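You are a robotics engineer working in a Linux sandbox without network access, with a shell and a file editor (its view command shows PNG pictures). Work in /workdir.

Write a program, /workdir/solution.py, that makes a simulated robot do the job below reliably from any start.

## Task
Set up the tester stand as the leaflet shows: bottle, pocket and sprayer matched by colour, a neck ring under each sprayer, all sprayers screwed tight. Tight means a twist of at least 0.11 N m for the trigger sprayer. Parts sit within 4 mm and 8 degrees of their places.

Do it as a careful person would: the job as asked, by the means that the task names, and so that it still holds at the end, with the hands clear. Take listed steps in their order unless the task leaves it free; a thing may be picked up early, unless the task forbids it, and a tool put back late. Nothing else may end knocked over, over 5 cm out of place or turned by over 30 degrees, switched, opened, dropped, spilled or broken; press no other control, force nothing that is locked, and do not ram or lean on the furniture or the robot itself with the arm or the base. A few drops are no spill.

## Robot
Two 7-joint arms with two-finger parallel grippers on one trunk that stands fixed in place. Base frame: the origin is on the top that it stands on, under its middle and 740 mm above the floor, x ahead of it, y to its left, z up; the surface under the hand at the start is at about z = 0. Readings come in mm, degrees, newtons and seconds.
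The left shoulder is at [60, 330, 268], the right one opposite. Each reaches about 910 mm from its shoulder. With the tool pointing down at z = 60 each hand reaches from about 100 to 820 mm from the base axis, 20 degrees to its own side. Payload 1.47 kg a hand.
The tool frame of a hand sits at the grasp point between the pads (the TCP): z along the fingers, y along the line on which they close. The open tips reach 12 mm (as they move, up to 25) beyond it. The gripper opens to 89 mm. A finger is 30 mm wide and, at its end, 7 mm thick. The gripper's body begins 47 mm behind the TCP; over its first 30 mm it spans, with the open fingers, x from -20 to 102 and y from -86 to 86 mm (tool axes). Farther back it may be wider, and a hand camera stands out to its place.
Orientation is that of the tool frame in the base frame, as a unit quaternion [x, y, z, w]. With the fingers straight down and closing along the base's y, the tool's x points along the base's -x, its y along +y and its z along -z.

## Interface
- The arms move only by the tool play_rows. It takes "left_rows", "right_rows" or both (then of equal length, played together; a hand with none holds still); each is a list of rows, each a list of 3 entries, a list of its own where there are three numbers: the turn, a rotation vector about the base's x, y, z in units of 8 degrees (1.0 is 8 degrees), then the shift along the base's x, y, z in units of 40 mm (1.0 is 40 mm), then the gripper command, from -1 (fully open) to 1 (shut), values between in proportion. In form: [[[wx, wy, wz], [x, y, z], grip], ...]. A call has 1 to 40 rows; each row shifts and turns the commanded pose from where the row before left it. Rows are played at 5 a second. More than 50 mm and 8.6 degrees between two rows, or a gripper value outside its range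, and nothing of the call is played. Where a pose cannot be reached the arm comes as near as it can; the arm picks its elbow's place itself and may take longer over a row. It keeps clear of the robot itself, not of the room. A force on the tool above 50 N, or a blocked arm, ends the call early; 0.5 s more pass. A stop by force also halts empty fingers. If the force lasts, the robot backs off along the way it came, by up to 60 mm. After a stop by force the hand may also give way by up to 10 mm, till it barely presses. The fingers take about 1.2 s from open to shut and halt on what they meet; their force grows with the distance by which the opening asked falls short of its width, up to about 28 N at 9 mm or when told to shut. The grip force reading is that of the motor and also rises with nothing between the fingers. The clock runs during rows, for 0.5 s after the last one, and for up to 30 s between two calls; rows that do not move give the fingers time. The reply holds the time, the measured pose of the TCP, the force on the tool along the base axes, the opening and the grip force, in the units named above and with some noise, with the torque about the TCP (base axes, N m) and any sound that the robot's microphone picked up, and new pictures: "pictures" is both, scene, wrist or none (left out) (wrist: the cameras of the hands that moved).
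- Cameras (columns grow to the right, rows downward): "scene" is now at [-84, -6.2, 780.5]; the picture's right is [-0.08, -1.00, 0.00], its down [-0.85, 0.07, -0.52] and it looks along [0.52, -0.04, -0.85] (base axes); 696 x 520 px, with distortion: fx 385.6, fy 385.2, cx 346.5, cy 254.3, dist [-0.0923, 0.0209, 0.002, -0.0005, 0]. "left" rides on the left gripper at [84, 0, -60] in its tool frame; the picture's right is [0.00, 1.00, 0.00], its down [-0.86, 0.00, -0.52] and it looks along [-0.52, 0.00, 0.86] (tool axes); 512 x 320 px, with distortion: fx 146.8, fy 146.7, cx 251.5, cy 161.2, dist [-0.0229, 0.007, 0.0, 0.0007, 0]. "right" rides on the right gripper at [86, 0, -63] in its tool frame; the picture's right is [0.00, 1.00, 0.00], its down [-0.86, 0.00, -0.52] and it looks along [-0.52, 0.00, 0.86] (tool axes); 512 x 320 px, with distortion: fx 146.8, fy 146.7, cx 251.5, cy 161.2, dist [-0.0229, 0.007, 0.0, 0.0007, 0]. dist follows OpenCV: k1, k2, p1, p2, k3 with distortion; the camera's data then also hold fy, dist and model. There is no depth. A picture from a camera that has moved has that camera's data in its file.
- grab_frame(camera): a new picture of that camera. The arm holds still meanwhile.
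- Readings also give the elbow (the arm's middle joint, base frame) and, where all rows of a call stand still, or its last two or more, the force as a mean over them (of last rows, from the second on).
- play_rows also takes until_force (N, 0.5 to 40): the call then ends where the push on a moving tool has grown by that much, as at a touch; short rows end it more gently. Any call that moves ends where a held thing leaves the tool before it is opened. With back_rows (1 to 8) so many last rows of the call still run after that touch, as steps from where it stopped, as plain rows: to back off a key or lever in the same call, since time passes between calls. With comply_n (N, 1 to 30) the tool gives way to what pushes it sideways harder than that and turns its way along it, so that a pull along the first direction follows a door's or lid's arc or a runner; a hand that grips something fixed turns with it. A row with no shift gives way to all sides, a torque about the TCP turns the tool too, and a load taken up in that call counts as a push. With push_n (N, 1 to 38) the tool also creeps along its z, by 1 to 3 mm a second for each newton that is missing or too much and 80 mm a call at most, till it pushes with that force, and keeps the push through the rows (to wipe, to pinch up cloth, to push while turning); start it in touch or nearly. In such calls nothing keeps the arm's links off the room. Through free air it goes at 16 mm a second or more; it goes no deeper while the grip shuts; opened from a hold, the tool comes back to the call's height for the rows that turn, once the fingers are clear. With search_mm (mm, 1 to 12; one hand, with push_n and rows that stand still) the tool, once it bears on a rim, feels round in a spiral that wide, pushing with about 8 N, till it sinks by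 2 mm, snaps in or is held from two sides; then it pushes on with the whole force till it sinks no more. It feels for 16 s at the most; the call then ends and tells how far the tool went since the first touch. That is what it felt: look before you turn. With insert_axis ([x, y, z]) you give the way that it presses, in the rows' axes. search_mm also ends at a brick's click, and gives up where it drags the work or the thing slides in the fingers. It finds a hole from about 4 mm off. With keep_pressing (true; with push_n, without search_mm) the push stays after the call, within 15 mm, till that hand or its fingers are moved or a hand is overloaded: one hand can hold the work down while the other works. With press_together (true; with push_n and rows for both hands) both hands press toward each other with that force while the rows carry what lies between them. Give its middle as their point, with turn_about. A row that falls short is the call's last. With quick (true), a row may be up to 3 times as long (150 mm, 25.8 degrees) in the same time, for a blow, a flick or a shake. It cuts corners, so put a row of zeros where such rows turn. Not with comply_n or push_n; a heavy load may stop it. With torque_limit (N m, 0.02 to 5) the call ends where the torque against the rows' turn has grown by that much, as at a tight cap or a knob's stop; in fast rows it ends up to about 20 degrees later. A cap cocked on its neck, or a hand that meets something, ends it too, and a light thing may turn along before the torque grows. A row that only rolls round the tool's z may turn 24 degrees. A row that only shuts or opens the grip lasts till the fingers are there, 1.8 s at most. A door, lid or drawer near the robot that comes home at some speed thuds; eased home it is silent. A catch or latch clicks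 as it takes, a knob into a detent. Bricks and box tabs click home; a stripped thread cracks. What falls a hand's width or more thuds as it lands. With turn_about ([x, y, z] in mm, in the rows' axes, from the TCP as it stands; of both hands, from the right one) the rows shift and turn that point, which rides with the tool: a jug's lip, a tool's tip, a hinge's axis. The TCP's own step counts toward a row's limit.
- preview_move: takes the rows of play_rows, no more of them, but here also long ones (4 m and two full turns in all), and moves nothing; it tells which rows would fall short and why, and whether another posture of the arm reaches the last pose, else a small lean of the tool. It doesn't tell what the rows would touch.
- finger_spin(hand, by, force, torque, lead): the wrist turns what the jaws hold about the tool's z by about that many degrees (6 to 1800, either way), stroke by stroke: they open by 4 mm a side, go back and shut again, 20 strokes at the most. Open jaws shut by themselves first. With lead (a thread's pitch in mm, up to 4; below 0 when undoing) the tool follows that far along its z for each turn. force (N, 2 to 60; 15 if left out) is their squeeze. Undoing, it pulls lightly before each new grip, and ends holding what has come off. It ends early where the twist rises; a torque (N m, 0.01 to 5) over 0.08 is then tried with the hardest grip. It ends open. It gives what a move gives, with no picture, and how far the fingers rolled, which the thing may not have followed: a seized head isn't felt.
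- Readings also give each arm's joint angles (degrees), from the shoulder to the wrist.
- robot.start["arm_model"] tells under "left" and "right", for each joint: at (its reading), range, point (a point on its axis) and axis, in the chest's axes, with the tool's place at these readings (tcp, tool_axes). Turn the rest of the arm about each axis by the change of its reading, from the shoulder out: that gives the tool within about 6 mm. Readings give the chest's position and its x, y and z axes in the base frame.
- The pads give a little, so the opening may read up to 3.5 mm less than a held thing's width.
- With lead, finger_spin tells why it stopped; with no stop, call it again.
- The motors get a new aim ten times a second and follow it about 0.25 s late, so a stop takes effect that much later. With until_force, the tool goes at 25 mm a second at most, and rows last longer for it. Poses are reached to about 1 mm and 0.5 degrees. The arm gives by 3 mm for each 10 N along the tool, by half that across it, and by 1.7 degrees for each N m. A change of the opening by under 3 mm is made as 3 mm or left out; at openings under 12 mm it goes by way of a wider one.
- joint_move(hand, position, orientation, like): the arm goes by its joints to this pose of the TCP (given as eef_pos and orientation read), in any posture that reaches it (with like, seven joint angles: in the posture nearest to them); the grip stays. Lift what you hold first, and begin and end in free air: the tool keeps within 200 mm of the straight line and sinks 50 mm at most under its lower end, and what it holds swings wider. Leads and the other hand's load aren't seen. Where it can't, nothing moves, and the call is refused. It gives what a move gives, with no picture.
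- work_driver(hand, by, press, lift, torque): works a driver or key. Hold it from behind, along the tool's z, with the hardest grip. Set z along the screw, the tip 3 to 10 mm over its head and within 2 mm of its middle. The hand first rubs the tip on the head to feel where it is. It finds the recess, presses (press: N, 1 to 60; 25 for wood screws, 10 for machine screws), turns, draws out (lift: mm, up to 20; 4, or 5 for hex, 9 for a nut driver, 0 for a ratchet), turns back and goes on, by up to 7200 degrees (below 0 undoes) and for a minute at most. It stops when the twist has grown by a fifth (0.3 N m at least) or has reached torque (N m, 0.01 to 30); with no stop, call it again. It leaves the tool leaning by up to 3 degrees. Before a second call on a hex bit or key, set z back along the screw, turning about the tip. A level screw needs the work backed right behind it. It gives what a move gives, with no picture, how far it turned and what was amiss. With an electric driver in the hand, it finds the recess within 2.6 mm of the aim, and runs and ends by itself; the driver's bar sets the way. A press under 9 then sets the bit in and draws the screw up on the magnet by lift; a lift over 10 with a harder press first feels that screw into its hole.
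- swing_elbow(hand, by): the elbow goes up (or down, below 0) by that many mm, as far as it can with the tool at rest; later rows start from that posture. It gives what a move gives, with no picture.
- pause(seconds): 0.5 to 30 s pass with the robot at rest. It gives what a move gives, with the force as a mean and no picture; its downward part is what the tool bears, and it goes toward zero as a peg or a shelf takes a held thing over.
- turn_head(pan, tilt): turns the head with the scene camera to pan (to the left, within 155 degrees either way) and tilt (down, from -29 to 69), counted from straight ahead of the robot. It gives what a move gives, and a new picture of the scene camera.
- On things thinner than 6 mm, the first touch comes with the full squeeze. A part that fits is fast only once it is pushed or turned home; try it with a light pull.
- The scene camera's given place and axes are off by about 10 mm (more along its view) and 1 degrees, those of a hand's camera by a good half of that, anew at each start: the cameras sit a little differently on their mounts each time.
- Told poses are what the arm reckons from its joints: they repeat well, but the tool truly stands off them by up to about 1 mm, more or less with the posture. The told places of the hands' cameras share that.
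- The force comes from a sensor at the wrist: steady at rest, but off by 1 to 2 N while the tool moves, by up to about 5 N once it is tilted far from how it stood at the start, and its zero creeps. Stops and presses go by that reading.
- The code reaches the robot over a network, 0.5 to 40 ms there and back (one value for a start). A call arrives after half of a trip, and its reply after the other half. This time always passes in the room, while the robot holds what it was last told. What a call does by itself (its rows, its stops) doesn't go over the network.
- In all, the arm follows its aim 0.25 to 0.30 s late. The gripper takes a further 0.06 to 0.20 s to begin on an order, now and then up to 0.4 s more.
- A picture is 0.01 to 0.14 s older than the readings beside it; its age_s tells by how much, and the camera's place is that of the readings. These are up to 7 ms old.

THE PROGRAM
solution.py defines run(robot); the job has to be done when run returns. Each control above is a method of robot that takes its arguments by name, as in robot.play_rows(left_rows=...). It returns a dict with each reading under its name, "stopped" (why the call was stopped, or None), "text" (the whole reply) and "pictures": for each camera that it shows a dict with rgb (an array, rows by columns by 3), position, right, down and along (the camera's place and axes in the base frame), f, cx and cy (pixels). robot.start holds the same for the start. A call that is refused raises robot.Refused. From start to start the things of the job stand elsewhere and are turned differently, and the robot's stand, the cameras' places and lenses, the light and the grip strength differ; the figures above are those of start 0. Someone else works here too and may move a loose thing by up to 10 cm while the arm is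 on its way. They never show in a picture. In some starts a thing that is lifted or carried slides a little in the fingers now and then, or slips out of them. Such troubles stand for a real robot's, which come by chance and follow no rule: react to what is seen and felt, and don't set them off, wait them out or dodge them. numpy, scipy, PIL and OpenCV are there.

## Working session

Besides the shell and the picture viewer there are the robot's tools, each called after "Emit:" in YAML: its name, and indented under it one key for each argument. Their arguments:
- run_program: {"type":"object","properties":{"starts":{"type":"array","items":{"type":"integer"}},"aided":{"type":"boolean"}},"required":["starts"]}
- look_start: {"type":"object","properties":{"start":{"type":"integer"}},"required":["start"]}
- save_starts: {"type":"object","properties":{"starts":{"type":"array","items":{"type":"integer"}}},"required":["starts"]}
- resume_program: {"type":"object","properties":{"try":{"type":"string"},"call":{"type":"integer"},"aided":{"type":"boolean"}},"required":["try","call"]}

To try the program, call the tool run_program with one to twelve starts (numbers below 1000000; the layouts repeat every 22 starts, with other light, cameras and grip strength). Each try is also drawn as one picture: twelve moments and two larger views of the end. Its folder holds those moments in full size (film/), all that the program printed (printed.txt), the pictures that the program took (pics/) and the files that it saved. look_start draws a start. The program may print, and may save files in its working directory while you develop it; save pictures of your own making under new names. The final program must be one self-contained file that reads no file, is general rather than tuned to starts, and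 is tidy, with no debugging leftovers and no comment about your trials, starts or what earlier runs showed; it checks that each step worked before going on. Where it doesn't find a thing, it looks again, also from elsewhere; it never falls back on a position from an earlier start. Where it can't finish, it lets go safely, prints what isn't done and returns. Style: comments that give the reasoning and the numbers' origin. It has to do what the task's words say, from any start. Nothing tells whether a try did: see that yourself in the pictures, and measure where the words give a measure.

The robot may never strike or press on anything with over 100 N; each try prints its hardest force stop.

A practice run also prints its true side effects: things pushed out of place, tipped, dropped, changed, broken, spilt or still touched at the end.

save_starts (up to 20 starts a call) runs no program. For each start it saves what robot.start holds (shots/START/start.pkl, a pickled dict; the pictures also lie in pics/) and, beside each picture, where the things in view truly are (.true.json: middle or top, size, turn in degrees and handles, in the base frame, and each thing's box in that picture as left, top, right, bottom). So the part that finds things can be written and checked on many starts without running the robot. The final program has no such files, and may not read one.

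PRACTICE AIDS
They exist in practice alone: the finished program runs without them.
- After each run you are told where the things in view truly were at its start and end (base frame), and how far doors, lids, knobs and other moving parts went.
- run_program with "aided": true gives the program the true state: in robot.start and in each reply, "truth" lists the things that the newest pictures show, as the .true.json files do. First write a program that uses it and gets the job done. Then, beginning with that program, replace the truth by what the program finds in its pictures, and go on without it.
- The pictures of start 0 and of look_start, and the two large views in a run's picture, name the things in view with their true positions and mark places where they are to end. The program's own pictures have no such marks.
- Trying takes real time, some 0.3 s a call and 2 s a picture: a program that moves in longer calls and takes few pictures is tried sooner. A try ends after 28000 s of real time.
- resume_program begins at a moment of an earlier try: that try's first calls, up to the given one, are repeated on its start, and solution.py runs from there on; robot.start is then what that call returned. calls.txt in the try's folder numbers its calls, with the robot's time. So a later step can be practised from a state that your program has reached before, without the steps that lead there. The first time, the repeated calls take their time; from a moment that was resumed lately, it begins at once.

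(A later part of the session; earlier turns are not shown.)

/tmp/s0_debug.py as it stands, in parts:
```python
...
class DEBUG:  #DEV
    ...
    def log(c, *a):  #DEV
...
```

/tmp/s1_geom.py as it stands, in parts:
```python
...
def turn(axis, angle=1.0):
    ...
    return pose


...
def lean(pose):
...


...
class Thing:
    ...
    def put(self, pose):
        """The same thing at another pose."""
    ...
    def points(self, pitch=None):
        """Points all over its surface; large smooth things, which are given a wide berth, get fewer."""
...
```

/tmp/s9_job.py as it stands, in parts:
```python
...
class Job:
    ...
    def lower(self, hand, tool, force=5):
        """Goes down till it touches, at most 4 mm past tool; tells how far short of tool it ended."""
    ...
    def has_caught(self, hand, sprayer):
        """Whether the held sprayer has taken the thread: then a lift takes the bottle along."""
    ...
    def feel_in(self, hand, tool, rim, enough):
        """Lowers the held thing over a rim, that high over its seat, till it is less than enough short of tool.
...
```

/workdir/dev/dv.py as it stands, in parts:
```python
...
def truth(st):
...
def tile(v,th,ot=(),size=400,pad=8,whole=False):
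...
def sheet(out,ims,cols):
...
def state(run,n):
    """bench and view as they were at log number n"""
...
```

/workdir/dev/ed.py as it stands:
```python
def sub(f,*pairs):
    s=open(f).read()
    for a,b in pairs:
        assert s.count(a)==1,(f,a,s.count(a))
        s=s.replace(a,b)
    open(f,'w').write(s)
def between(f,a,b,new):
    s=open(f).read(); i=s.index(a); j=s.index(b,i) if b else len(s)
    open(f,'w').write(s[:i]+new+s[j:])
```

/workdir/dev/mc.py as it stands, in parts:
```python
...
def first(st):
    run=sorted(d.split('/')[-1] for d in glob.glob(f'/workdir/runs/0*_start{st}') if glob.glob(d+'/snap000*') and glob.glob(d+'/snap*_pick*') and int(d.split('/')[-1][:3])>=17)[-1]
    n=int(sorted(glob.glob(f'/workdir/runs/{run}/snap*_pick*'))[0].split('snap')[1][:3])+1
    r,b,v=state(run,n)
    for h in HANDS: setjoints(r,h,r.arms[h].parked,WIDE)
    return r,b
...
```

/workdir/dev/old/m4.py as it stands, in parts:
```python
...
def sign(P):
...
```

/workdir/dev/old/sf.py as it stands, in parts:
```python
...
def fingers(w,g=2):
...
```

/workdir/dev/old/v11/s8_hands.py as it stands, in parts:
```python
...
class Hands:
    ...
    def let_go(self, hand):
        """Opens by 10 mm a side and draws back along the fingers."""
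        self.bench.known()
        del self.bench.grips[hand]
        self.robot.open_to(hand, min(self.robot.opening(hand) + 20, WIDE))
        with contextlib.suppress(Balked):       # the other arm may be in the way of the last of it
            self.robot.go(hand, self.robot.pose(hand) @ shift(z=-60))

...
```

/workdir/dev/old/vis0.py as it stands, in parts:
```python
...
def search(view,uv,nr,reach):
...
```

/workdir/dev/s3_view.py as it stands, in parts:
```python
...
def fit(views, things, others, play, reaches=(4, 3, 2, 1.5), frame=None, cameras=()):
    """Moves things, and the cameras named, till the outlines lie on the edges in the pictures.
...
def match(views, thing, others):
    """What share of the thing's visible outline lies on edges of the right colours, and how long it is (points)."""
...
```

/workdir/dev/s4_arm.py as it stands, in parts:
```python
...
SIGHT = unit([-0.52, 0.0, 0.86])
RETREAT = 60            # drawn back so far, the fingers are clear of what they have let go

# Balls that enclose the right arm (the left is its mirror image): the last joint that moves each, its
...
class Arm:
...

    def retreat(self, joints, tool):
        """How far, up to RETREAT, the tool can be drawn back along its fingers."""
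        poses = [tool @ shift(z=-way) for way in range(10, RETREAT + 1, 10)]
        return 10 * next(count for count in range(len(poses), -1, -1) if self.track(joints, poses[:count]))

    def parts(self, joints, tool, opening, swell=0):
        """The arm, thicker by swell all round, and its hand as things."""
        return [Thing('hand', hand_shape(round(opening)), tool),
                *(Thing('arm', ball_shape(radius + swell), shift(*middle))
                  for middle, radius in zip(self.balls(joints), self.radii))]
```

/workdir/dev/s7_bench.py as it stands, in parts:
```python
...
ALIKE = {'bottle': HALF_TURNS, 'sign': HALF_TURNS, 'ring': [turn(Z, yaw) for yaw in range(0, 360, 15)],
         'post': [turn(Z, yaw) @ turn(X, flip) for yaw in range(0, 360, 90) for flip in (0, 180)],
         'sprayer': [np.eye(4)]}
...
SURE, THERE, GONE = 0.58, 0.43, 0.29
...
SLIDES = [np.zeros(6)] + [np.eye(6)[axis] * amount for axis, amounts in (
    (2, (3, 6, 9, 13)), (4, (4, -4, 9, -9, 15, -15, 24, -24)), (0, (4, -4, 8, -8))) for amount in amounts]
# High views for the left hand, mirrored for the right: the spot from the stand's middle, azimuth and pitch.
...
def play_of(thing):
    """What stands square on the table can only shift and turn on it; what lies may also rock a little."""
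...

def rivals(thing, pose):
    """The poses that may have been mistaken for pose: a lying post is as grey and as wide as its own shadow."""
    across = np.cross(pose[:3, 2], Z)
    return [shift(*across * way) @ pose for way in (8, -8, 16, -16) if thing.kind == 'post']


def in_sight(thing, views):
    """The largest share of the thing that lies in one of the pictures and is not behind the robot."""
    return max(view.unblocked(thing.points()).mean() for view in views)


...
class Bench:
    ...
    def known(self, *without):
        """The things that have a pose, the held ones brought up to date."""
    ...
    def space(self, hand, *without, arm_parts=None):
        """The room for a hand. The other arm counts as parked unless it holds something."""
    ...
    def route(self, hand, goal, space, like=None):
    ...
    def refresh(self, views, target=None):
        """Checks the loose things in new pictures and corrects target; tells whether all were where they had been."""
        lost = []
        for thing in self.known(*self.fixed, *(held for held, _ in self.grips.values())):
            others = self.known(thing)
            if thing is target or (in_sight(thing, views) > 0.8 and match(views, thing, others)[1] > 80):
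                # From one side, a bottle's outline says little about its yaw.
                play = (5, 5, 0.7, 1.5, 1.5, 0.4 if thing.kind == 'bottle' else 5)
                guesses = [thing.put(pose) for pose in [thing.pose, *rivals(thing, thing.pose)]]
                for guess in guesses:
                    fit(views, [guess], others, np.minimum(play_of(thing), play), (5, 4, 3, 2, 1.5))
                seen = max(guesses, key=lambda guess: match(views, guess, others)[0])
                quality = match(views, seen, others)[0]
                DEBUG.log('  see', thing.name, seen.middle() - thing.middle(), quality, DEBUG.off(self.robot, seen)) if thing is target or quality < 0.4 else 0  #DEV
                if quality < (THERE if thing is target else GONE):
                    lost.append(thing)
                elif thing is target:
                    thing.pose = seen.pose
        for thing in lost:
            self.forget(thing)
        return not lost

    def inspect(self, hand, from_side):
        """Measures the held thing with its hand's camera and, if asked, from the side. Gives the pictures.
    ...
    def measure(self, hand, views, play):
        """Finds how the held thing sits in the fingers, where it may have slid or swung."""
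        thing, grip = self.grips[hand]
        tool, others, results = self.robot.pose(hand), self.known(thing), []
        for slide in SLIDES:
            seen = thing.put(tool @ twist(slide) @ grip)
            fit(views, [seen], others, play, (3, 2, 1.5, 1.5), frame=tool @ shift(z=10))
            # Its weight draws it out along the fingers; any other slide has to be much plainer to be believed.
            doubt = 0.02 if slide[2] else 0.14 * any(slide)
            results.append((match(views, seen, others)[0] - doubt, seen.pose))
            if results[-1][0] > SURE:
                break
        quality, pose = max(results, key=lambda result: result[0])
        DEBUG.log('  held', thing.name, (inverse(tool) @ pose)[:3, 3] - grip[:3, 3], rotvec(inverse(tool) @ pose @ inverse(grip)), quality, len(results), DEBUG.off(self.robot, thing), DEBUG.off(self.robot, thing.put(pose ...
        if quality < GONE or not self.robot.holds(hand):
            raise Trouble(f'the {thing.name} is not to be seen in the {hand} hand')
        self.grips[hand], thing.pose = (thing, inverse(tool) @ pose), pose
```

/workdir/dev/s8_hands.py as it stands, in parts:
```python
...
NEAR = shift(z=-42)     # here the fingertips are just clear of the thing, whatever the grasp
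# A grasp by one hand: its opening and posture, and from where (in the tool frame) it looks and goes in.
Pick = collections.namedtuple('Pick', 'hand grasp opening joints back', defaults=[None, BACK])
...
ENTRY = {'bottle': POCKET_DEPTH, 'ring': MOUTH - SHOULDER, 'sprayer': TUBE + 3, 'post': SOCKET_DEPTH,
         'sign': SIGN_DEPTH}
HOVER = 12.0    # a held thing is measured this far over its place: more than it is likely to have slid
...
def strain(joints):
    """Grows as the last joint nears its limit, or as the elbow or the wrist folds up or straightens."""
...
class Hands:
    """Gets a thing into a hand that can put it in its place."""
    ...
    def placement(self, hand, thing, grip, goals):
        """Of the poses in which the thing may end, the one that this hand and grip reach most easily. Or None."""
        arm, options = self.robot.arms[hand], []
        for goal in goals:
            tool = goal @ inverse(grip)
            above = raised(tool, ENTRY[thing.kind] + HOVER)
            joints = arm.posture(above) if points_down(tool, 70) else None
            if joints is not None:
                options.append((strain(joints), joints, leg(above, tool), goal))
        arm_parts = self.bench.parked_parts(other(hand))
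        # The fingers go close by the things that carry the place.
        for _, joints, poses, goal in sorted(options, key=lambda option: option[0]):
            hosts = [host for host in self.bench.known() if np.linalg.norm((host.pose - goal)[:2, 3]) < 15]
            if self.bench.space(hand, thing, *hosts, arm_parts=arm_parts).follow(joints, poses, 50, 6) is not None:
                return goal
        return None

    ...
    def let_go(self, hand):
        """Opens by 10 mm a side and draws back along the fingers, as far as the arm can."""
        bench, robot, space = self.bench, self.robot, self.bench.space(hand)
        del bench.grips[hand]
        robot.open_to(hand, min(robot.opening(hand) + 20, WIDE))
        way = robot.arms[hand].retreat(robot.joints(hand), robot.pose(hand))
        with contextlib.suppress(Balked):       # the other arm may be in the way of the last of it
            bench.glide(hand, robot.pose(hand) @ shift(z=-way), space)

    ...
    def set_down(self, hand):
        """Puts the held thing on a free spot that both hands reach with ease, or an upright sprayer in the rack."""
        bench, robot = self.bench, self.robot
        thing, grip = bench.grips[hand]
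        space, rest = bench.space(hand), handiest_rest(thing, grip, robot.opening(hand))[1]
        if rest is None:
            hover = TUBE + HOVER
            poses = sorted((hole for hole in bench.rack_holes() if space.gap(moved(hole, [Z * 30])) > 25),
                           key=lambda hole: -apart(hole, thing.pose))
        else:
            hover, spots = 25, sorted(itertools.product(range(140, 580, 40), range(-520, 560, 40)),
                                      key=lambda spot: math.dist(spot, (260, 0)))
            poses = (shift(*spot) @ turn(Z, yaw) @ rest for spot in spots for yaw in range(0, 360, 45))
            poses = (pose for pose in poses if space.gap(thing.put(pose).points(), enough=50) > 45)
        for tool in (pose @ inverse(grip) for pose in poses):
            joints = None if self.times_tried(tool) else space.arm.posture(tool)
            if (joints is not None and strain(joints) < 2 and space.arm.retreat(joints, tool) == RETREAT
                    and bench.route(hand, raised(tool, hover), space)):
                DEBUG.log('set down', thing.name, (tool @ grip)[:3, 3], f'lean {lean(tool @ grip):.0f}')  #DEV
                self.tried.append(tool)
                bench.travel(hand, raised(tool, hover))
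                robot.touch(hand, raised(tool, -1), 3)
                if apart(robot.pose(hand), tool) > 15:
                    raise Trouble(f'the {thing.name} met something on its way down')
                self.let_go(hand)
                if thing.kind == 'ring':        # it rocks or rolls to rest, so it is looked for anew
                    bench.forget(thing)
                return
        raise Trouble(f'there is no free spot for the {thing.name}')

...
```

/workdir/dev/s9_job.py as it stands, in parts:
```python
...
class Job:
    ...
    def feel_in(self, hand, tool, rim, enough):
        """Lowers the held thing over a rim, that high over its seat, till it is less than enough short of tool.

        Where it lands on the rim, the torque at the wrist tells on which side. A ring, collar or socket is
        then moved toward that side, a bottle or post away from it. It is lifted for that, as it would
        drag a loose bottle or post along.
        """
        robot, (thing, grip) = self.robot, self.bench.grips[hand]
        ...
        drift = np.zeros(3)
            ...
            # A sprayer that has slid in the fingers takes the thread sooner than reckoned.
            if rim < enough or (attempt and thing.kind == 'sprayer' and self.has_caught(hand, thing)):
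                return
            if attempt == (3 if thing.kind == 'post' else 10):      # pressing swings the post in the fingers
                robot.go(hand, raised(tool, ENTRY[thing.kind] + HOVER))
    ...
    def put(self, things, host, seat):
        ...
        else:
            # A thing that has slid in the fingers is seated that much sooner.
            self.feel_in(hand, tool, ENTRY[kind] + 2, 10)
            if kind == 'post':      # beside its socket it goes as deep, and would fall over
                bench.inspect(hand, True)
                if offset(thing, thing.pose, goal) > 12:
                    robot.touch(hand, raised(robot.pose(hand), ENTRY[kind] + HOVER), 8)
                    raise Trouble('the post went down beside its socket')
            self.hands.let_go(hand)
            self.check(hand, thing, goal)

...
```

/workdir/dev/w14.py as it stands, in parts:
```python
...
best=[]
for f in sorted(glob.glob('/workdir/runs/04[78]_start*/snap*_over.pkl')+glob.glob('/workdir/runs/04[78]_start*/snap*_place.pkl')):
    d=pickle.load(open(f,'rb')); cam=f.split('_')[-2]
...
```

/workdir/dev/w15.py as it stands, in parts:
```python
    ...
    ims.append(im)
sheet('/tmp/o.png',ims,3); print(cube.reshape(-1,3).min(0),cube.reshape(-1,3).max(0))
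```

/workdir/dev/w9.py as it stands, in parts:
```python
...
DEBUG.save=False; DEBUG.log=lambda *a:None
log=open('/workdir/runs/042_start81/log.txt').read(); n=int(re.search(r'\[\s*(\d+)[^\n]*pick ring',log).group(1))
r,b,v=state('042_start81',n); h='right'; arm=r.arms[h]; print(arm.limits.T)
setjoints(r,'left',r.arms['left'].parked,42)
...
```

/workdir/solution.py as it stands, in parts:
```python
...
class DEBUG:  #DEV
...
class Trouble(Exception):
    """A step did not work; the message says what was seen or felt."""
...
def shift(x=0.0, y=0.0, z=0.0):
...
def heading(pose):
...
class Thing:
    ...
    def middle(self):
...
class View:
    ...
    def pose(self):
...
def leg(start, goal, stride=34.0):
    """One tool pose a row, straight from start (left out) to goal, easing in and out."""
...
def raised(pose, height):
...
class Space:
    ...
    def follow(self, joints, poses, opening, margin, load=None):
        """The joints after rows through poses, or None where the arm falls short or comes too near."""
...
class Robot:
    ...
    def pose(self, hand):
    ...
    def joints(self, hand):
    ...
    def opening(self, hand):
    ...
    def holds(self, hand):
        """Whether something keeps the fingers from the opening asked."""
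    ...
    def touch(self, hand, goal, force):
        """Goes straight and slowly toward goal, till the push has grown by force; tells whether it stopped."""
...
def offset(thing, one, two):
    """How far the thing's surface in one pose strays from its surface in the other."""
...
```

```bash
cd /workdir/runs; for f in 04[78]*/log.txt; do grep -E -A4 'held .*bottle .* 0\.[45][0-9] ' $f | sed -e 's/  */ /g; s/\[ /[/g; s/ \]/]/g' | cut -c1-150 | sed "s/^/${f:0:12} /" | grep -v -E 'pick|see'; done | head -60
```

```text
047_start103 [17 361s] held white bottle [0.3 1.37 -0.64] [-0.3 0.47 0.43] 0.79 1 off [1.3 -0.2 -0.1] off [0.7 0.4 0.4]
047_start103 [17 362s] line up stand [-0.26 -0.27 -0.1] 0.82 miss 2.24 
047_start103 [17 372s] lowered [0.78 -0.47 0.4] [-0.8 0.1 0.4]
047_start103 [18 378s] placed white bottle [1.36 -0.23 0.09] [-0.18 -0.04 1.12] 0.76 off [1.2 0.8 -0.2] t 183.20
047_start103 --
047_start103 [23 450s] held green bottle [0.91 0.16 -0.42] [-0.05 0.51 0.04] 0.53 17 off [0.3 0.1 0.1] off [0.2 -0.1 0.5]
047_start103 [23 450s] line up stand [0.77 -0.04 -0.02] 0.73 miss 2.59 
047_start103 [23 463s] lowered [0.53 -0.26 0.62] [0. -0.2 0.9]
047_start103 [24 466s] placed green bottle [0.8 0.74 0.02] [-0.12 0.27 -1.03] 0.67 off [-0.4 0.3 -0.2] t 258.10
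047_start103 --
047_start103 [26 495s] held blue bottle [-2.6 0.1 13.2] [-0.02 -0.89 0.01] 0.53 17 off [0.8 0.4 -0.4] off [0.8 1.7 -13.6]
047_start103 [26 496s] line up stand [0.2 0.27 -0.06] 0.68 miss 13.06 
047_start103 [26 496s] by touch left [408.6 -42.6 237.8] [408.6 -42.4 239.2] [408.6 -42. 242.1] [408.5 -40.8 250.6]
047_start103 [28 532s] held blue bottle [3.5 -0. -0.7] [0.02 1.05 0.04] 0.57 17 off [0.1 1.3 -13.1] off [0.1 -0.8 -12.4]
047_start103 [28 533s] line up stand [0.14 0.25 -0.25] 0.74 miss 3.60 
047_start103 [28 548s] lowered [0.3 -0.5 -4.1] [-0.4 0.3 -0.2]
047_start103 [29 551s] placed blue bottle [-0.29 1.13 0.01] [-0.21 0.03 -0.44] 0.73 off [0. 0.7 -0.2] t 323.00
048_start103 [23 377s] held green bottle [1.19 0.24 -0.21] [-0.08 0.6 0.06] 0.55 17 off [0.2 0.8 -0.6] off [0.1 0.5 -0.3]
048_start103 [23 377s] line up stand [0.67 -0.63 -0.03] 0.73 miss 3.50 
048_start103 [23 388s] lowered [0.25 0.26 0.48] [-0.6 0.1 0.5]
048_start103 [24 391s] placed green bottle [0.27 0.43 0.01] [-0.12 0.23 -0.99] 0.63 off [0.2 0. -0.2] t 258.50
048_start103 --
048_start103 [26 416s] held blue bottle [-2.4 0.5 13.2] [-0.12 -0.86 0.06] 0.53 17 off [0.2 0.5 -0.2] off [-0.2 1.7 -13.4]
048_start103 [26 416s] line up stand [-0.02 -0.14 -0.11] 0.66 miss 14.41 
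048_start103 [26 416s] by touch left [408.3 -41.7 237.4] [408.3 -41.8 238.9] [408.3 -41.9 242.] [408.3 -42.4 251.2]
048_start103 [28 447s] held blue bottle [3.8 0. 0.4] [0.01 1.56 0.01] 0.59 1 off [0.3 1.2 -13.3] off [0.2 -0.4 -13.6]
048_start103 [28 448s] line up stand [0.09 0. -0.27] 0.72 miss 4.91 
048_start103 [30 477s] held blue bottle [-0.86 -0.39 -0.25] [0.1 -0.39 -0.01] 0.56 17 off [-0.4 0.4 -13.6] off [-0.2 0.7 -13.3]
048_start103 [30 477s] line up stand [0.34 0.04 -0.2] 0.72 miss 1.37 
048_start103 [30 489s] lowered [0.2 1.1 -4.7] [-0.2 0.1 -0.2]
048_start103 [31 492s] placed blue bottle [1.08 0.34 -0.] [-0.12 0.05 0.59] 0.74 off [0.4 0.9 -0.3] t 343.20sed: -e expression #1, char 18: unknown option to 's'
sed: -e expression #1, char 18: unknown option to 's'
sed: -e expression #1, char 18: unknown option to 's'
sed: -e expression #1, char 18: unknown option to 's'
sed: -e expression #1, char 18: unknown option to 's'
sed: -e expression #1, char 18: unknown option to 's'
```

```bash
cd /workdir/dev; python - <<'E'
import re,glob,collections,numpy as np
D=collections.defaultdict(list)
for f in glob.glob('/workdir/runs/0[34]*/log.txt'):
    z=None
    for l in open(f):
        m=re.search(r'lowered \[(.*?)\]',l)
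        if m: z=float(m[1].split()[2])
        m=re.search(r'placed (.*?) \[',l)
        if m and z is not None: D[m[1].split()[-1]].append(z)
for k,v in D.items(): v.sort(); print(k,len(v),v[:12],v[-6:])
E
```

```text
bottle 108 [-4.7, -4.5, -4.3, -4.2, -4.1, -3.3, -2.73, -2.62, -1.74, -1.56, -0.69, -0.64] [1.43, 1.63, 1.84, 1.88, 3.4, 7.5]
ring 109 [-2.96, -2.5, -2.49, -2.32, -2.28, -2.27, -2.27, -2.0, -1.87, -1.66, -1.66, -1.64] [0.91, 1.16, 1.33, 1.88, 2.47, 2.82]
sprayer 99 [-1.31, -1.29, -0.63, -0.42, -0.36, -0.31, -0.28, -0.24, -0.18, -0.17, -0.16, -0.12] [1.19, 1.23, 1.26, 1.27, 1.36, 1.39]
post 23 [-1.21, -1.02, -0.72, -0.64, -0.47, -0.42, -0.3, -0.29, -0.29, -0.25, -0.22, -0.18] [0.23, 0.24, 0.26, 0.26, 0.41, 0.45]
sign 22 [-1.08, -0.84, -0.62, -0.53, -0.46, -0.42, -0.36, -0.19, -0.13, -0.05, 0.03, 0.11] [0.26, 0.3, 0.33, 0.42, 0.61, 4.1]
```

```bash
cd /workdir/dev; export OMP_NUM_THREADS=1; python - <<'E'
from ed import *
between('s4_arm.py','    def retreat(','    def parts(','')
sub('s4_arm.py',('''RETREAT = 60            # drawn back so far, the fingers are clear of what they have let go
''',''))
sub('s8_hands.py',
('''# A grasp by one hand:''','''CLEAR = shift(z=-60)    # to here the hand draws back when it has let go
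# A grasp by one hand:'''),
("draws back along the fingers, as far as the arm can.","draws back along the fingers."),
('''        way = robot.arms[hand].retreat(robot.joints(hand), robot.pose(hand))
''',''),
("robot.pose(hand) @ shift(z=-way), space)","robot.pose(hand) @ CLEAR, space)"),
('''            if (joints is not None and strain(joints) < 2 and space.arm.retreat(joints, tool) == RETREAT
                    and bench.route(hand, raised(tool, hover), space)):
''','''            if (joints is not None and strain(joints) < 2
                    and space.follow(joints, leg(tool, tool @ CLEAR, 10), robot.opening(hand) + 20, 3) is not None
                    and bench.route(hand, raised(tool, hover), space)):
'''),
("options.append((strain(joints), joints, leg(above, tool), goal))","options.append((strain(joints), joints, leg(above, tool) + leg(tool, tool @ CLEAR), goal))"))
sub('s7_bench.py',
('''    """The poses that may have been mistaken for pose: a lying post is as grey and as wide as its own shadow."""
    across = np.cross(pose[:3, 2], Z)
    return [shift(*across * way) @ pose for way in (8, -8, 16, -16) if thing.kind == 'post']
''','''    """The poses that may have been mistaken for pose.

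    A lying post is as grey and as wide as its own shadow, and the sign seen edge on is just a line.
    """
    aside = {'post': [8 * np.cross(pose[:3, 2], Z)], 'sign': [12 * pose[:3, 1]]}.get(thing.kind, [])
    return [shift(*step * count) @ pose for step in aside for count in (1, -1, 2, -2)]
'''),
("(0, (4, -4, 8, -8))) for amount","(0, (4, -4, 8, -8, 15, -15))) for amount"),
("if quality < GONE or not self.robot.holds(hand):","if quality < (GONE + THERE) / 2 or not self.robot.holds(hand):"))
sub('s9_job.py',
('''        drag a loose bottle or post along.
''','''        drag a loose bottle or post along. It tells how far short it ended.
'''),
('''self.has_caught(hand, thing)):
                return
''','''self.has_caught(hand, thing)):
                return rim
'''),
('''            # A thing that has slid in the fingers is seated that much sooner.
            self.feel_in(hand, tool, ENTRY[kind] + 2, 10)
            if kind == 'post':      # beside its socket it goes as deep, and would fall over
                bench.inspect(hand, True)
                if offset(thing, thing.pose, goal) > 12:
                    robot.touch(hand, raised(robot.pose(hand), ENTRY[kind] + HOVER), 8)
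                    raise Trouble('the post went down beside its socket')
''','''            # A thing that has slid in the fingers is seated that much sooner; one that only seemed to, later.
            met = self.feel_in(hand, tool, ENTRY[kind] + 2, 10) > -3.5
            if not met and kind != 'sign':
                self.lower(hand, raised(tool, -HOVER))
            if kind == 'post':      # beside its socket it goes as deep, and would fall over
                bench.inspect(hand, True)
            if (kind == 'post' and offset(thing, thing.pose, goal) > 12) or (kind == 'sign' and not met):
                robot.touch(hand, raised(robot.pose(hand), ENTRY[kind] + HOVER), 8)
                raise Trouble(f'the {thing.name} went down beside its place')
'''))
E
cat > w18.py <<'E'
# placement still possible for all recorded grips?  and the sign edge on
from dv import *
DEBUG.save=False; DEBUG.log=lambda *a:None
r,b,v=state('048_start103',72); print(b.refresh([v],b.sign),b.sign.middle(),heading(b.sign.pose))
seen=set(); bad=0; N=0
for d in sorted(glob.glob('/workdir/runs/0[34]*_start*'),reverse=True):
    run=d.split('/')[-1]; st=int(run.split('start')[1])%22
    if not glob.glob(d+'/snap*_place.pkl') or (st in seen) or len(glob.glob(d+'/snap*_check.pkl'))<14: continue
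    seen.add(st); done=set()
    for f in sorted(glob.glob(d+'/snap*_place.pkl')):
        n=int(f.split('snap')[1][:3]); r,b,v=state(run,n+1)
        for h,(x,g) in b.grips.items():
            if b.things.index(x) in done or v.cam!=h: continue
            done.add(b.things.index(x)); b.known(); goal=raised(x.pose,-ENTRY[x.kind]-HOVER); N+=1
            if Hands(b).placement(h,x,g,[goal@a for a in ALIKE[x.kind]]) is None: bad+=1; print(run,n,x.name,h,r.joints(h))
print(sorted(seen),N,bad)
E
python w18.py; python build.py final >/dev/null; awk 'length>120' ../solution.py
```

```text
True [ 98.8 115.7  44.5] 144.05156597230277
[0, 1, 2, 3, 5, 10, 11, 13, 15, 16, 18, 19, 20, 21] 196 0
```

```bash
cd /workdir/dev; export OMP_NUM_THREADS=1; cat > w17.py <<'E'
from dv import *
DEBUG.save=False
ims=[]
for n in (72,73):
    r,b,v=state('048_start103',n); x=b.sign; O=b.known(x); print(DEBUG.truth[-1] if 0 else [t for t in DEBUG.truth if 'sign' in t['name']])
    for p in [x.pose,*rivals(x,x.pose),shift(92,107,0)@turn(Z,144)]:
        g=x.put(p); fit([v],[g],O,np.minimum(play_of(x),(5,5,.7,1.5,1.5,5)),(5,4,3,2,1.5)); print(n,x.put(p).middle(),g.middle(),round(heading(g.pose),1),match([v],g,O))
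    ims.append(tile(v,[g],O,size=600))
sheet('/tmp/o.png',ims,2)
E
python w17.py
```

```text
[{'name': 'tester sign', 'centre': [92.0, 107.0, 46.0], 'size': [130.0, 25.0, 89.0], 'yaw': 54.0, 'tilt': 25, 'foot_top_z': [-22.0, 113.0]}]
72 [107.7 123.7  44.5] [102.5 120.8  44.5] 144.0 (0.6955013221995334, 135)
72 [ 99.2 115.2  44.5] [ 98.8 115.7  44.5] 144.1 (0.7627976421094826, 134)
72 [116.2 132.1  44.5] [111.1 132.5  44.5] 143.8 (0.4922455367696597, 146)
72 [ 90.7 106.7  44.5] [ 91.8 105.8  44.5] 143.6 (0.6413200407794938, 130)
72 [124.7 140.6  44.5] [125.  138.1  44.5] 136.0 (0.14393954907548095, 156)
72 [ 92.  107.   44.5] [ 94.3 109.6  44.5] 144.1 (0.7258716083347486, 131)
[{'name': 'tester sign', 'centre': [92.0, 107.0, 46.0], 'size': [130.0, 25.0, 89.0], 'yaw': 54.0, 'tilt': 25, 'foot_top_z': [-22.0, 113.0]}]
73 [102.5 120.8  44.5] [102.5 120.8  44.5] 143.7 (0.6523492388078272, 193)
73 [ 95.4 111.1  44.5] [ 96.5 112.7  44.5] 143.5 (0.6938356678074079, 182)
73 [109.5 130.5  44.5] [110.7 132.   44.5] 143.8 (0.5113679091653046, 195)
73 [ 88.4 101.4  44.5] [ 90.6 104.7  44.5] 143.5 (0.6501463232343997, 180)
73 [116.6 140.2  44.5] [117.5 141.2  44.5] 143.9 (0.2682279108650604, 199)
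73 [ 92.  107.   44.5] [ 94.2 109.6  44.5] 143.5 (0.6919134891647344, 183)
```

View /tmp/o.png

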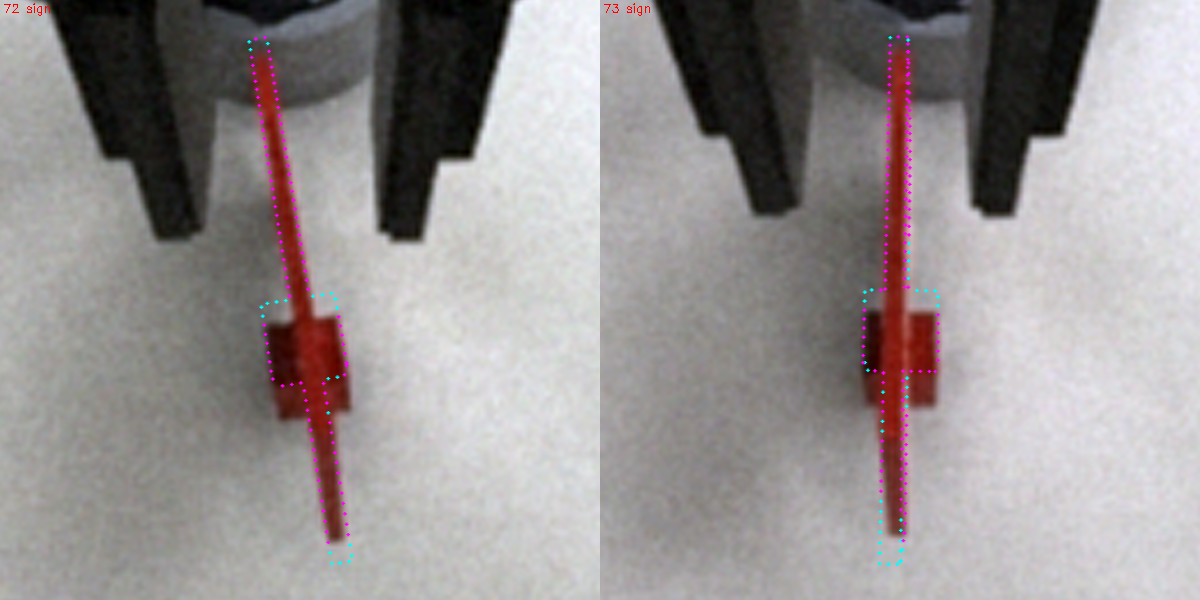

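```bash
cd /workdir/dev; export OMP_NUM_THREADS=1; python - <<'E'
from ed import *
between('s7_bench.py','def rivals(','def in_sight(','''def rivals(thing, pose):
    """The poses that may have been mistaken for pose."""
    if thing.kind == 'post':        # lying, it is as grey and as wide as its own shadow
        return [shift(*np.cross(pose[:3, 2], Z) * way) @ pose for way in (8, -8, 16, -16)]
    if thing.kind == 'sign' and lean(pose) < 1:     # edge on, it hardly shows that it has tipped onto a corner
        return [pose @ shift(y=12.3 * side) @ turn(X, -25.4 * side) @ shift(y=-12.3 * side) for side in (1, -1)]
    return []


''')
sub('s7_bench.py',("np.minimum(play_of(thing), play)","np.minimum(play_of(guess), play)"))
E
cat > w17.py <<'E'
from dv import *
DEBUG.save=False; DEBUG.log=lambda *a:None
for n in (72,73):
    r,b,v=state('048_start103',n); print(b.refresh([v],b.sign),b.sign.middle(),lean(b.sign.pose),match([v],b.sign,b.known(b.sign)),b.sign.points()[:,2].min())
for d in sorted(glob.glob('/workdir/runs/0[34]*_start*')):
    if not glob.glob(d+'/log.txt') or not glob.glob(d+'/snap000*'): continue
    m=re.search(r'\[\s*(\d+)[^\n]*see sign',open(d+'/log.txt').read())
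    if not m: continue
    r,b,v=state(d.split('/')[-1],int(m[1])); x=b.sign; O=b.known(x); Q=[]
    for p in [x.pose,*rivals(x,x.pose)]:
        g=x.put(p); fit([v],[g],O,np.minimum(play_of(g),(5,5,.7,1.5,1.5,5)),(5,4,3,2,1.5)); Q.append(round(match([v],g,O)[0],2))
    print(Q,end=' ')
E
python w17.py
```

```text
True [ 92.4 106.8  45.4] 25.134535899659937 (0.8898729594758363, 123) -0.15954862494431765
True [ 92.3 106.4  45.4] 25.388812050221382 (0.8798486519673064, 160) -0.23970745399120297
[0.75, 0.7, 0.62] [0.89, 0.66, 0.55] [0.75, 0.47, 0.53] [0.86, 0.7, 0.58] [0.91, 0.77, 0.65] [0.82, 0.56, 0.42] [0.81, 0.61, 0.55] [0.91, 0.71, 0.72] [0.89, 0.72, 0.79] [0.93, 0.72, 0.65] [0.9, 0.77, 0.7] [0.9, 0.72, 0.79] [0.86, 0.46, 0.57] [0.88, 0.72, 0.65] [0.91, 0.74, 0.7] [0.9, 0.77, 0.67] [0.85, 0.37, 0.65] [0.7, 0.89, 0.13] [0.89, 0.69, 0.68] [0.79, 0.55, 0.52] [0.83, 0.51, 0.62] 
```

```bash
cd /workdir/dev; mkdir -p old/v13; cp s?_*.py old/v13/; python build.py final >/dev/null; awk 'length>120' ../solution.py; python -m pyflakes ../solution.py 2>/dev/null | head; python build.py
```

```text
2338 lines
```

Emit:
run_program:
  starts: [92,94,95,96,97,100,102,105]
  aided: true

```text
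start 92: the program ran to its end; ended at 1787 s after 996 calls; force stops 0; side effects: none; picture: runs/049_start92/film.png
truly, at the start (base frame, mm): spray bottle middle [312.0, 524.0, 80.0], turned -54.0 degrees; neck ring middle [181.0, 90.0, 9.0], turned 80.0 degrees; spray bottle middle [365.0, 616.0, 80.0], turned -142.0 degrees; neck ring middle [292.0, -30.0, 9.0], turned -48.0 degrees; spray bottle middle [402.0, 441.0, 80.0], turned -54.0 degrees; neck ring middle [133.0, -52.0, 9.0], turned 107.0 degrees; spray bottle middle [252.0, 656.0, 80.0], turned 143.0 degrees; neck ring middle [329.0, -309.0, 9.0], turned -174.0 degrees; square post middle [255.0, 269.0, 8.0], turned -115.0 degrees; tester sign middle [155.0, 552.0, 45.0], turned -115.0 degrees; trigger sprayer middle [422.0, -80.0, 96.0], turned -90.0 degrees; trigger sprayer middle [422.0, 40.0, 96.0], turned -90.0 degrees; trigger sprayer middle [443.0, -289.0, 18.0], turned 162.0 degrees; trigger sprayer middle [422.0, -20.0, 96.0], turned -90.0 degrees
truly, at the end (base frame, mm): spray bottle middle [458.0, 308.0, 118.0], turned -93.0 degrees; neck ring middle [458.0, 307.0, 173.0], turned 146.0 degrees; spray bottle middle [458.0, 192.0, 118.0], turned 87.0 degrees; neck ring middle [459.0, 191.0, 173.0], turned -48.0 degrees; spray bottle middle [342.0, 308.0, 88.0], turned -93.0 degrees; neck ring middle [342.0, 309.0, 143.0], turned 6.0 degrees; spray bottle middle [342.0, 192.0, 88.0], turned 87.0 degrees; neck ring middle [343.0, 192.0, 143.0], turned -160.0 degrees; square post middle [400.0, 250.0, 133.0], turned -90.0 degrees; tester sign middle [400.0, 250.0, 283.0], turned 90.0 degrees; trigger sprayer middle [450.0, 307.0, 158.0], turned -87.0 degrees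; trigger sprayer middle [450.0, 192.0, 158.0], turned -87.0 degrees; trigger sprayer middle [334.0, 307.0, 128.0], turned -88.0 degrees; trigger sprayer middle [334.0, 193.0, 128.0], turned -92.0 degrees

start 94: the program ran to its end; ended at 1583 s after 875 calls; force stops 0; side effects: none; picture: runs/049_start94/film.png
truly, at the start (base frame, mm): spray bottle middle [276.0, 282.0, 80.0], turned -28.0 degrees; neck ring middle [232.0, -106.0, 9.0], turned 157.0 degrees; spray bottle middle [265.0, 560.0, 80.0], turned -130.0 degrees; neck ring middle [269.0, -183.0, 9.0], turned 73.0 degrees; spray bottle middle [375.0, 336.0, 80.0], turned -65.0 degrees; neck ring middle [192.0, -252.0, 9.0], turned -70.0 degrees; spray bottle middle [369.0, 446.0, 80.0], turned -104.0 degrees; neck ring middle [178.0, -363.0, 9.0], turned -145.0 degrees; square post middle [167.0, 114.0, 8.0], turned -118.0 degrees; trigger sprayer middle [372.0, -230.0, 96.0], turned -90.0 degrees; trigger sprayer middle [372.0, -110.0, 96.0], turned -90.0 degrees; trigger sprayer middle [305.0, -357.0, 18.0], turned -42.0 degrees; trigger sprayer middle [372.0, -170.0, 96.0], turned -90.0 degrees; leaflet middle [536.0, 550.0, 133.0], turned -94.0 degrees
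truly, at the end (base frame, mm): spray bottle middle [408.0, 158.0, 118.0], turned -93.0 degrees; neck ring middle [408.0, 159.0, 173.0], turned -150.0 degrees; spray bottle middle [408.0, 42.0, 118.0], turned 87.0 degrees; neck ring middle [409.0, 43.0, 173.0], turned -1.0 degrees; spray bottle middle [292.0, 158.0, 88.0], turned -93.0 degrees; neck ring middle [292.0, 157.0, 143.0], turned -72.0 degrees; spray bottle middle [292.0, 42.0, 88.0], turned -93.0 degrees; neck ring middle [291.0, 43.0, 143.0], turned -73.0 degrees; square post middle [351.0, 100.0, 133.0], turned -90.0 degrees; tester sign middle [351.0, 100.0, 283.0], turned -90.0 degrees; trigger sprayer middle [400.0, 158.0, 158.0], turned -87.0 degrees; trigger sprayer middle [400.0, 42.0, 158.0], turned -91.0 degrees; trigger sprayer middle [284.0, 158.0, 128.0], turned -92.0 degrees; trigger sprayer middle [284.0, 41.0, 128.0], turned -87.0 degrees

start 95: the program ran to its end; ended at 1564 s after 856 calls; force stops 0; side effects: none; picture: runs/049_start95/film.png
truly, at the start (base frame, mm): spray bottle middle [273.0, 175.0, 80.0], turned 95.0 degrees; neck ring middle [347.0, -247.0, 9.0], turned -93.0 degrees; spray bottle middle [509.0, 338.0, 80.0], turned 62.0 degrees; neck ring middle [207.0, -244.0, 9.0], turned -62.0 degrees; spray bottle middle [519.0, 103.0, 80.0], turned 139.0 degrees; neck ring middle [335.0, -392.0, 9.0], turned 170.0 degrees; spray bottle middle [402.0, 183.0, 80.0], turned 41.0 degrees; neck ring middle [153.0, -459.0, 9.0], turned 49.0 degrees; square post middle [212.0, -71.0, 8.0], turned -82.0 degrees; tester sign middle [409.0, 396.0, 45.0], turned -122.0 degrees; trigger sprayer middle [422.0, -380.0, 96.0], turned -90.0 degrees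; trigger sprayer middle [452.0, -179.0, 20.0], turned -90.0 degrees; trigger sprayer middle [422.0, -440.0, 96.0], turned -90.0 degrees; trigger sprayer middle [422.0, -320.0, 96.0], turned -90.0 degrees
truly, at the end (base frame, mm): spray bottle middle [458.0, 8.0, 118.0], turned 87.0 degrees; neck ring middle [458.0, 8.0, 173.0], turned 133.0 degrees; spray bottle middle [458.0, -108.0, 118.0], turned 87.0 degrees; neck ring middle [459.0, -108.0, 173.0], turned -65.0 degrees; spray bottle middle [342.0, 8.0, 88.0], turned 87.0 degrees; neck ring middle [342.0, 8.0, 143.0], turned -21.0 degrees; spray bottle middle [342.0, -108.0, 88.0], turned 87.0 degrees; neck ring middle [342.0, -108.0, 143.0], turned 134.0 degrees; square post middle [400.0, -50.0, 133.0], turned -90.0 degrees; tester sign middle [400.0, -50.0, 283.0], turned 90.0 degrees; trigger sprayer middle [450.0, 8.0, 158.0], turned -89.0 degrees; trigger sprayer middle [450.0, -108.0, 158.0], turned -88.0 degrees; trigger sprayer middle [334.0, 8.0, 128.0], turned -86.0 degrees; trigger sprayer middle [334.0, -108.0, 128.0], turned -89.0 degrees

start 96: the program ran to its end; ended at 1663 s after 938 calls; force stops 0; side effects: none; picture: runs/049_start96/film.png
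truly, at the start (base frame, mm): spray bottle middle [346.0, 128.0, 80.0], turned 9.0 degrees; neck ring middle [330.0, -236.0, 9.0], turned 9.0 degrees; spray bottle middle [399.0, 348.0, 80.0], turned -175.0 degrees; neck ring middle [248.0, -284.0, 9.0], turned 148.0 degrees; spray bottle middle [433.0, 155.0, 80.0], turned -124.0 degrees; neck ring middle [263.0, -399.0, 9.0], turned -71.0 degrees; spray bottle middle [326.0, 214.0, 80.0], turned -104.0 degrees; neck ring middle [327.0, -505.0, 9.0], turned -175.0 degrees; square post middle [237.0, -69.0, 8.0], turned -99.0 degrees; tester sign middle [231.0, 356.0, 45.0], turned -139.0 degrees; trigger sprayer middle [422.0, -380.0, 96.0], turned -90.0 degrees; trigger sprayer middle [423.0, -184.0, 18.0], turned -52.0 degrees; trigger sprayer middle [422.0, -440.0, 96.0], turned -90.0 degrees; trigger sprayer middle [422.0, -320.0, 96.0], turned -90.0 degrees; leaflet middle [643.0, 277.0, 133.0], turned -88.0 degrees
truly, at the end (base frame, mm): spray bottle middle [458.0, 8.0, 118.0], turned 87.0 degrees; neck ring middle [457.0, 8.0, 173.0], turned 27.0 degrees; spray bottle middle [458.0, -108.0, 118.0], turned 88.0 degrees; neck ring middle [458.0, -107.0, 173.0], turned 112.0 degrees; spray bottle middle [342.0, 8.0, 88.0], turned -93.0 degrees; neck ring middle [342.0, 9.0, 143.0], turned 27.0 degrees; spray bottle middle [342.0, -108.0, 88.0], turned -93.0 degrees; neck ring middle [341.0, -108.0, 143.0], turned -129.0 degrees; square post middle [400.0, -50.0, 133.0], turned -91.0 degrees; tester sign middle [401.0, -49.0, 283.0], turned -91.0 degrees; trigger sprayer middle [450.0, 8.0, 158.0], turned -89.0 degrees; trigger sprayer middle [450.0, -109.0, 158.0], turned -89.0 degrees; trigger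 sprayer middle [334.0, 8.0, 128.0], turned -91.0 degrees; trigger sprayer middle [334.0, -108.0, 128.0], turned -90.0 degrees

start 97: the program ran to its end; ended at 1655 s after 906 calls; force stops 0; side effects: none; picture: runs/049_start97/film.png
truly, at the start (base frame, mm): spray bottle middle [182.0, 412.0, 80.0], turned 139.0 degrees; neck ring middle [340.0, 106.0, 9.0], turned 67.0 degrees; spray bottle middle [375.0, 664.0, 80.0], turned 123.0 degrees; neck ring middle [235.0, 68.0, 9.0], turned -79.0 degrees; spray bottle middle [371.0, 462.0, 80.0], turned 63.0 degrees; neck ring middle [267.0, -82.0, 9.0], turned 157.0 degrees; spray bottle middle [268.0, 472.0, 80.0], turned -97.0 degrees; neck ring middle [214.0, -163.0, 9.0], turned -52.0 degrees; square post middle [268.0, 269.0, 8.0], turned -93.0 degrees; tester sign middle [152.0, 573.0, 45.0], turned -3.0 degrees; trigger sprayer middle [507.0, -72.0, 18.0], turned -103.0 degrees; trigger sprayer middle [422.0, 40.0, 96.0], turned -90.0 degrees; trigger sprayer middle [388.0, -209.0, 18.0], turned -15.0 degrees; trigger sprayer middle [422.0, -20.0, 96.0], turned -90.0 degrees
truly, at the end (base frame, mm): spray bottle middle [458.0, 308.0, 118.0], turned 87.0 degrees; neck ring middle [458.0, 307.0, 173.0], turned -165.0 degrees; spray bottle middle [458.0, 192.0, 118.0], turned 87.0 degrees; neck ring middle [457.0, 192.0, 173.0], turned -46.0 degrees; spray bottle middle [342.0, 308.0, 88.0], turned 87.0 degrees; neck ring middle [342.0, 309.0, 143.0], turned 60.0 degrees; spray bottle middle [342.0, 192.0, 88.0], turned -93.0 degrees; neck ring middle [342.0, 194.0, 143.0], turned 15.0 degrees; square post middle [400.0, 249.0, 133.0], turned 0.0 degrees; tester sign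 middle [400.0, 250.0, 283.0], turned -90.0 degrees; trigger sprayer middle [450.0, 308.0, 158.0], turned -90.0 degrees; trigger sprayer middle [450.0, 192.0, 158.0], turned -91.0 degrees; trigger sprayer middle [334.0, 308.0, 128.0], turned -91.0 degrees; trigger sprayer middle [334.0, 192.0, 128.0], turned -90.0 degrees

start 100: the program ran to its end; ended at 1567 s after 867 calls; force stops 0; side effects: none; picture: runs/049_start100/film.png
truly, at the start (base frame, mm): spray bottle middle [192.0, 359.0, 80.0], turned -9.0 degrees; neck ring middle [316.0, 60.0, 9.0], turned 159.0 degrees; spray bottle middle [450.0, 720.0, 80.0], turned -26.0 degrees; neck ring middle [241.0, -54.0, 9.0], turned 146.0 degrees; spray bottle middle [480.0, 453.0, 80.0], turned -33.0 degrees; neck ring middle [323.0, -121.0, 9.0], turned -129.0 degrees; spray bottle middle [263.0, 477.0, 80.0], turned -172.0 degrees; neck ring middle [104.0, -164.0, 9.0], turned 72.0 degrees; square post middle [249.0, 170.0, 8.0], turned -99.0 degrees; tester sign middle [107.0, 651.0, 45.0], turned -1.0 degrees; trigger sprayer middle [422.0, -80.0, 96.0], turned -90.0 degrees; trigger sprayer middle [422.0, 40.0, 96.0], turned -90.0 degrees; trigger sprayer middle [426.0, -183.0, 18.0], turned -41.0 degrees; trigger sprayer middle [422.0, -20.0, 96.0], turned -90.0 degrees; leaflet middle [674.0, 662.0, 133.0], turned -87.0 degrees
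truly, at the end (base frame, mm): spray bottle middle [458.0, 308.0, 118.0], turned 87.0 degrees; neck ring middle [458.0, 308.0, 173.0], turned -142.0 degrees; spray bottle middle [458.0, 192.0, 118.0], turned -93.0 degrees; neck ring middle [458.0, 192.0, 173.0], turned -129.0 degrees; spray bottle middle [342.0, 308.0, 88.0], turned -93.0 degrees; neck ring middle [342.0, 307.0, 143.0], turned 54.0 degrees; spray bottle middle [342.0, 192.0, 88.0], turned 87.0 degrees; neck ring middle [341.0, 192.0, 143.0], turned 103.0 degrees; square post middle [400.0, 250.0, 133.0], turned -180.0 degrees; tester sign middle [400.0, 250.0, 283.0], turned -90.0 degrees; trigger sprayer middle [450.0, 307.0, 158.0], turned -88.0 degrees; trigger sprayer middle [450.0, 192.0, 158.0], turned -90.0 degrees; trigger sprayer middle [334.0, 307.0, 128.0], turned -88.0 degrees; trigger sprayer middle [334.0, 192.0, 128.0], turned -90.0 degrees

start 102: the program ran to its end; ended at 1541 s after 844 calls; force stops 0; side effects: none; picture: runs/049_start102/film.png
truly, at the start (base frame, mm): spray bottle middle [341.0, 371.0, 80.0], turned -149.0 degrees; neck ring middle [195.0, -95.0, 9.0], turned 103.0 degrees; spray bottle middle [386.0, 590.0, 80.0], turned 163.0 degrees; neck ring middle [298.0, -141.0, 9.0], turned -168.0 degrees; spray bottle middle [515.0, 331.0, 80.0], turned 26.0 degrees; neck ring middle [105.0, -169.0, 9.0], turned -67.0 degrees; spray bottle middle [353.0, 491.0, 80.0], turned -93.0 degrees; neck ring middle [223.0, -256.0, 9.0], turned 98.0 degrees; square post middle [210.0, 183.0, 8.0], turned -56.0 degrees; tester sign middle [225.0, 447.0, 45.0], turned 124.0 degrees; trigger sprayer middle [422.0, -180.0, 96.0], turned -90.0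 degrees; trigger sprayer middle [422.0, -60.0, 96.0], turned -90.0 degrees; trigger sprayer middle [267.0, -347.0, 18.0], turned 157.0 degrees; trigger sprayer middle [422.0, -120.0, 96.0], turned -90.0 degrees; leaflet middle [676.0, 530.0, 133.0], turned -93.0 degrees
truly, at the end (base frame, mm): spray bottle middle [458.0, 208.0, 118.0], turned -93.0 degrees; neck ring middle [459.0, 92.0, 173.0], turned 88.0 degrees; spray bottle middle [458.0, 92.0, 118.0], turned 87.0 degrees; neck ring middle [458.0, 208.0, 173.0], turned 89.0 degrees; spray bottle middle [342.0, 208.0, 88.0], turned 87.0 degrees; neck ring middle [342.0, 208.0, 143.0], turned 113.0 degrees; spray bottle middle [342.0, 92.0, 88.0], turned -93.0 degrees; neck ring middle [341.0, 92.0, 143.0], turned 105.0 degrees; square post middle [400.0, 150.0, 133.0], turned 89.0 degrees; tester sign middle [401.0, 150.0, 283.0], turned 89.0 degrees; trigger sprayer middle [450.0, 208.0, 158.0], turned -89.0 degrees; trigger sprayer middle [450.0, 91.0, 158.0], turned -88.0 degrees; trigger sprayer middle [334.0, 208.0, 128.0], turned -93.0 degrees; trigger sprayer middle [334.0, 92.0, 128.0], turned -88.0 degrees

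start 105: the program ran to its end; ended at 1676 s after 878 calls; force stops 0; side effects: none; picture: runs/049_start105/film.png
truly, at the start (base frame, mm): spray bottle middle [375.0, 456.0, 80.0], turned 172.0 degrees; neck ring middle [264.0, 74.0, 9.0], turned -150.0 degrees; spray bottle middle [476.0, 635.0, 80.0], turned -47.0 degrees; neck ring middle [125.0, -3.0, 9.0], turned -53.0 degrees; spray bottle middle [489.0, 478.0, 80.0], turned 173.0 degrees; neck ring middle [326.0, -100.0, 9.0], turned -81.0 degrees; spray bottle middle [399.0, 540.0, 80.0], turned -65.0 degrees; neck ring middle [221.0, -148.0, 9.0], turned -16.0 degrees; square post middle [216.0, 261.0, 8.0], turned -79.0 degrees; trigger sprayer middle [403.0, -128.0, 18.0], turned 26.0 degrees; trigger sprayer middle [354.0, 93.0, 13.0], turned -130.0 degrees; trigger sprayer middle [540.0, -104.0, 18.0], turned -103.0 degrees; trigger sprayer middle [422.0, -20.0, 96.0], turned -90.0 degrees; leaflet middle [659.0, 666.0, 133.0], turned -90.0 degrees
truly, at the end (base frame, mm): spray bottle middle [458.0, 308.0, 118.0], turned 87.0 degrees; neck ring middle [458.0, 307.0, 173.0], turned -101.0 degrees; spray bottle middle [458.0, 192.0, 118.0], turned -93.0 degrees; neck ring middle [341.0, 308.0, 143.0], turned -147.0 degrees; spray bottle middle [342.0, 308.0, 88.0], turned 87.0 degrees; neck ring middle [457.0, 192.0, 173.0], turned -86.0 degrees; spray bottle middle [342.0, 192.0, 88.0], turned -93.0 degrees; neck ring middle [342.0, 192.0, 143.0], turned 51.0 degrees; square post middle [400.0, 250.0, 133.0], turned -180.0 degrees; tester sign middle [400.0, 250.0, 283.0], turned 90.0 degrees; trigger sprayer middle [450.0, 308.0, 158.0], turned -90.0 degrees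; trigger sprayer middle [450.0, 192.0, 158.0], turned -87.0 degrees; trigger sprayer middle [334.0, 308.0, 128.0], turned -88.0 degrees; trigger sprayer middle [334.0, 191.0, 128.0], turned -88.0 degrees
```

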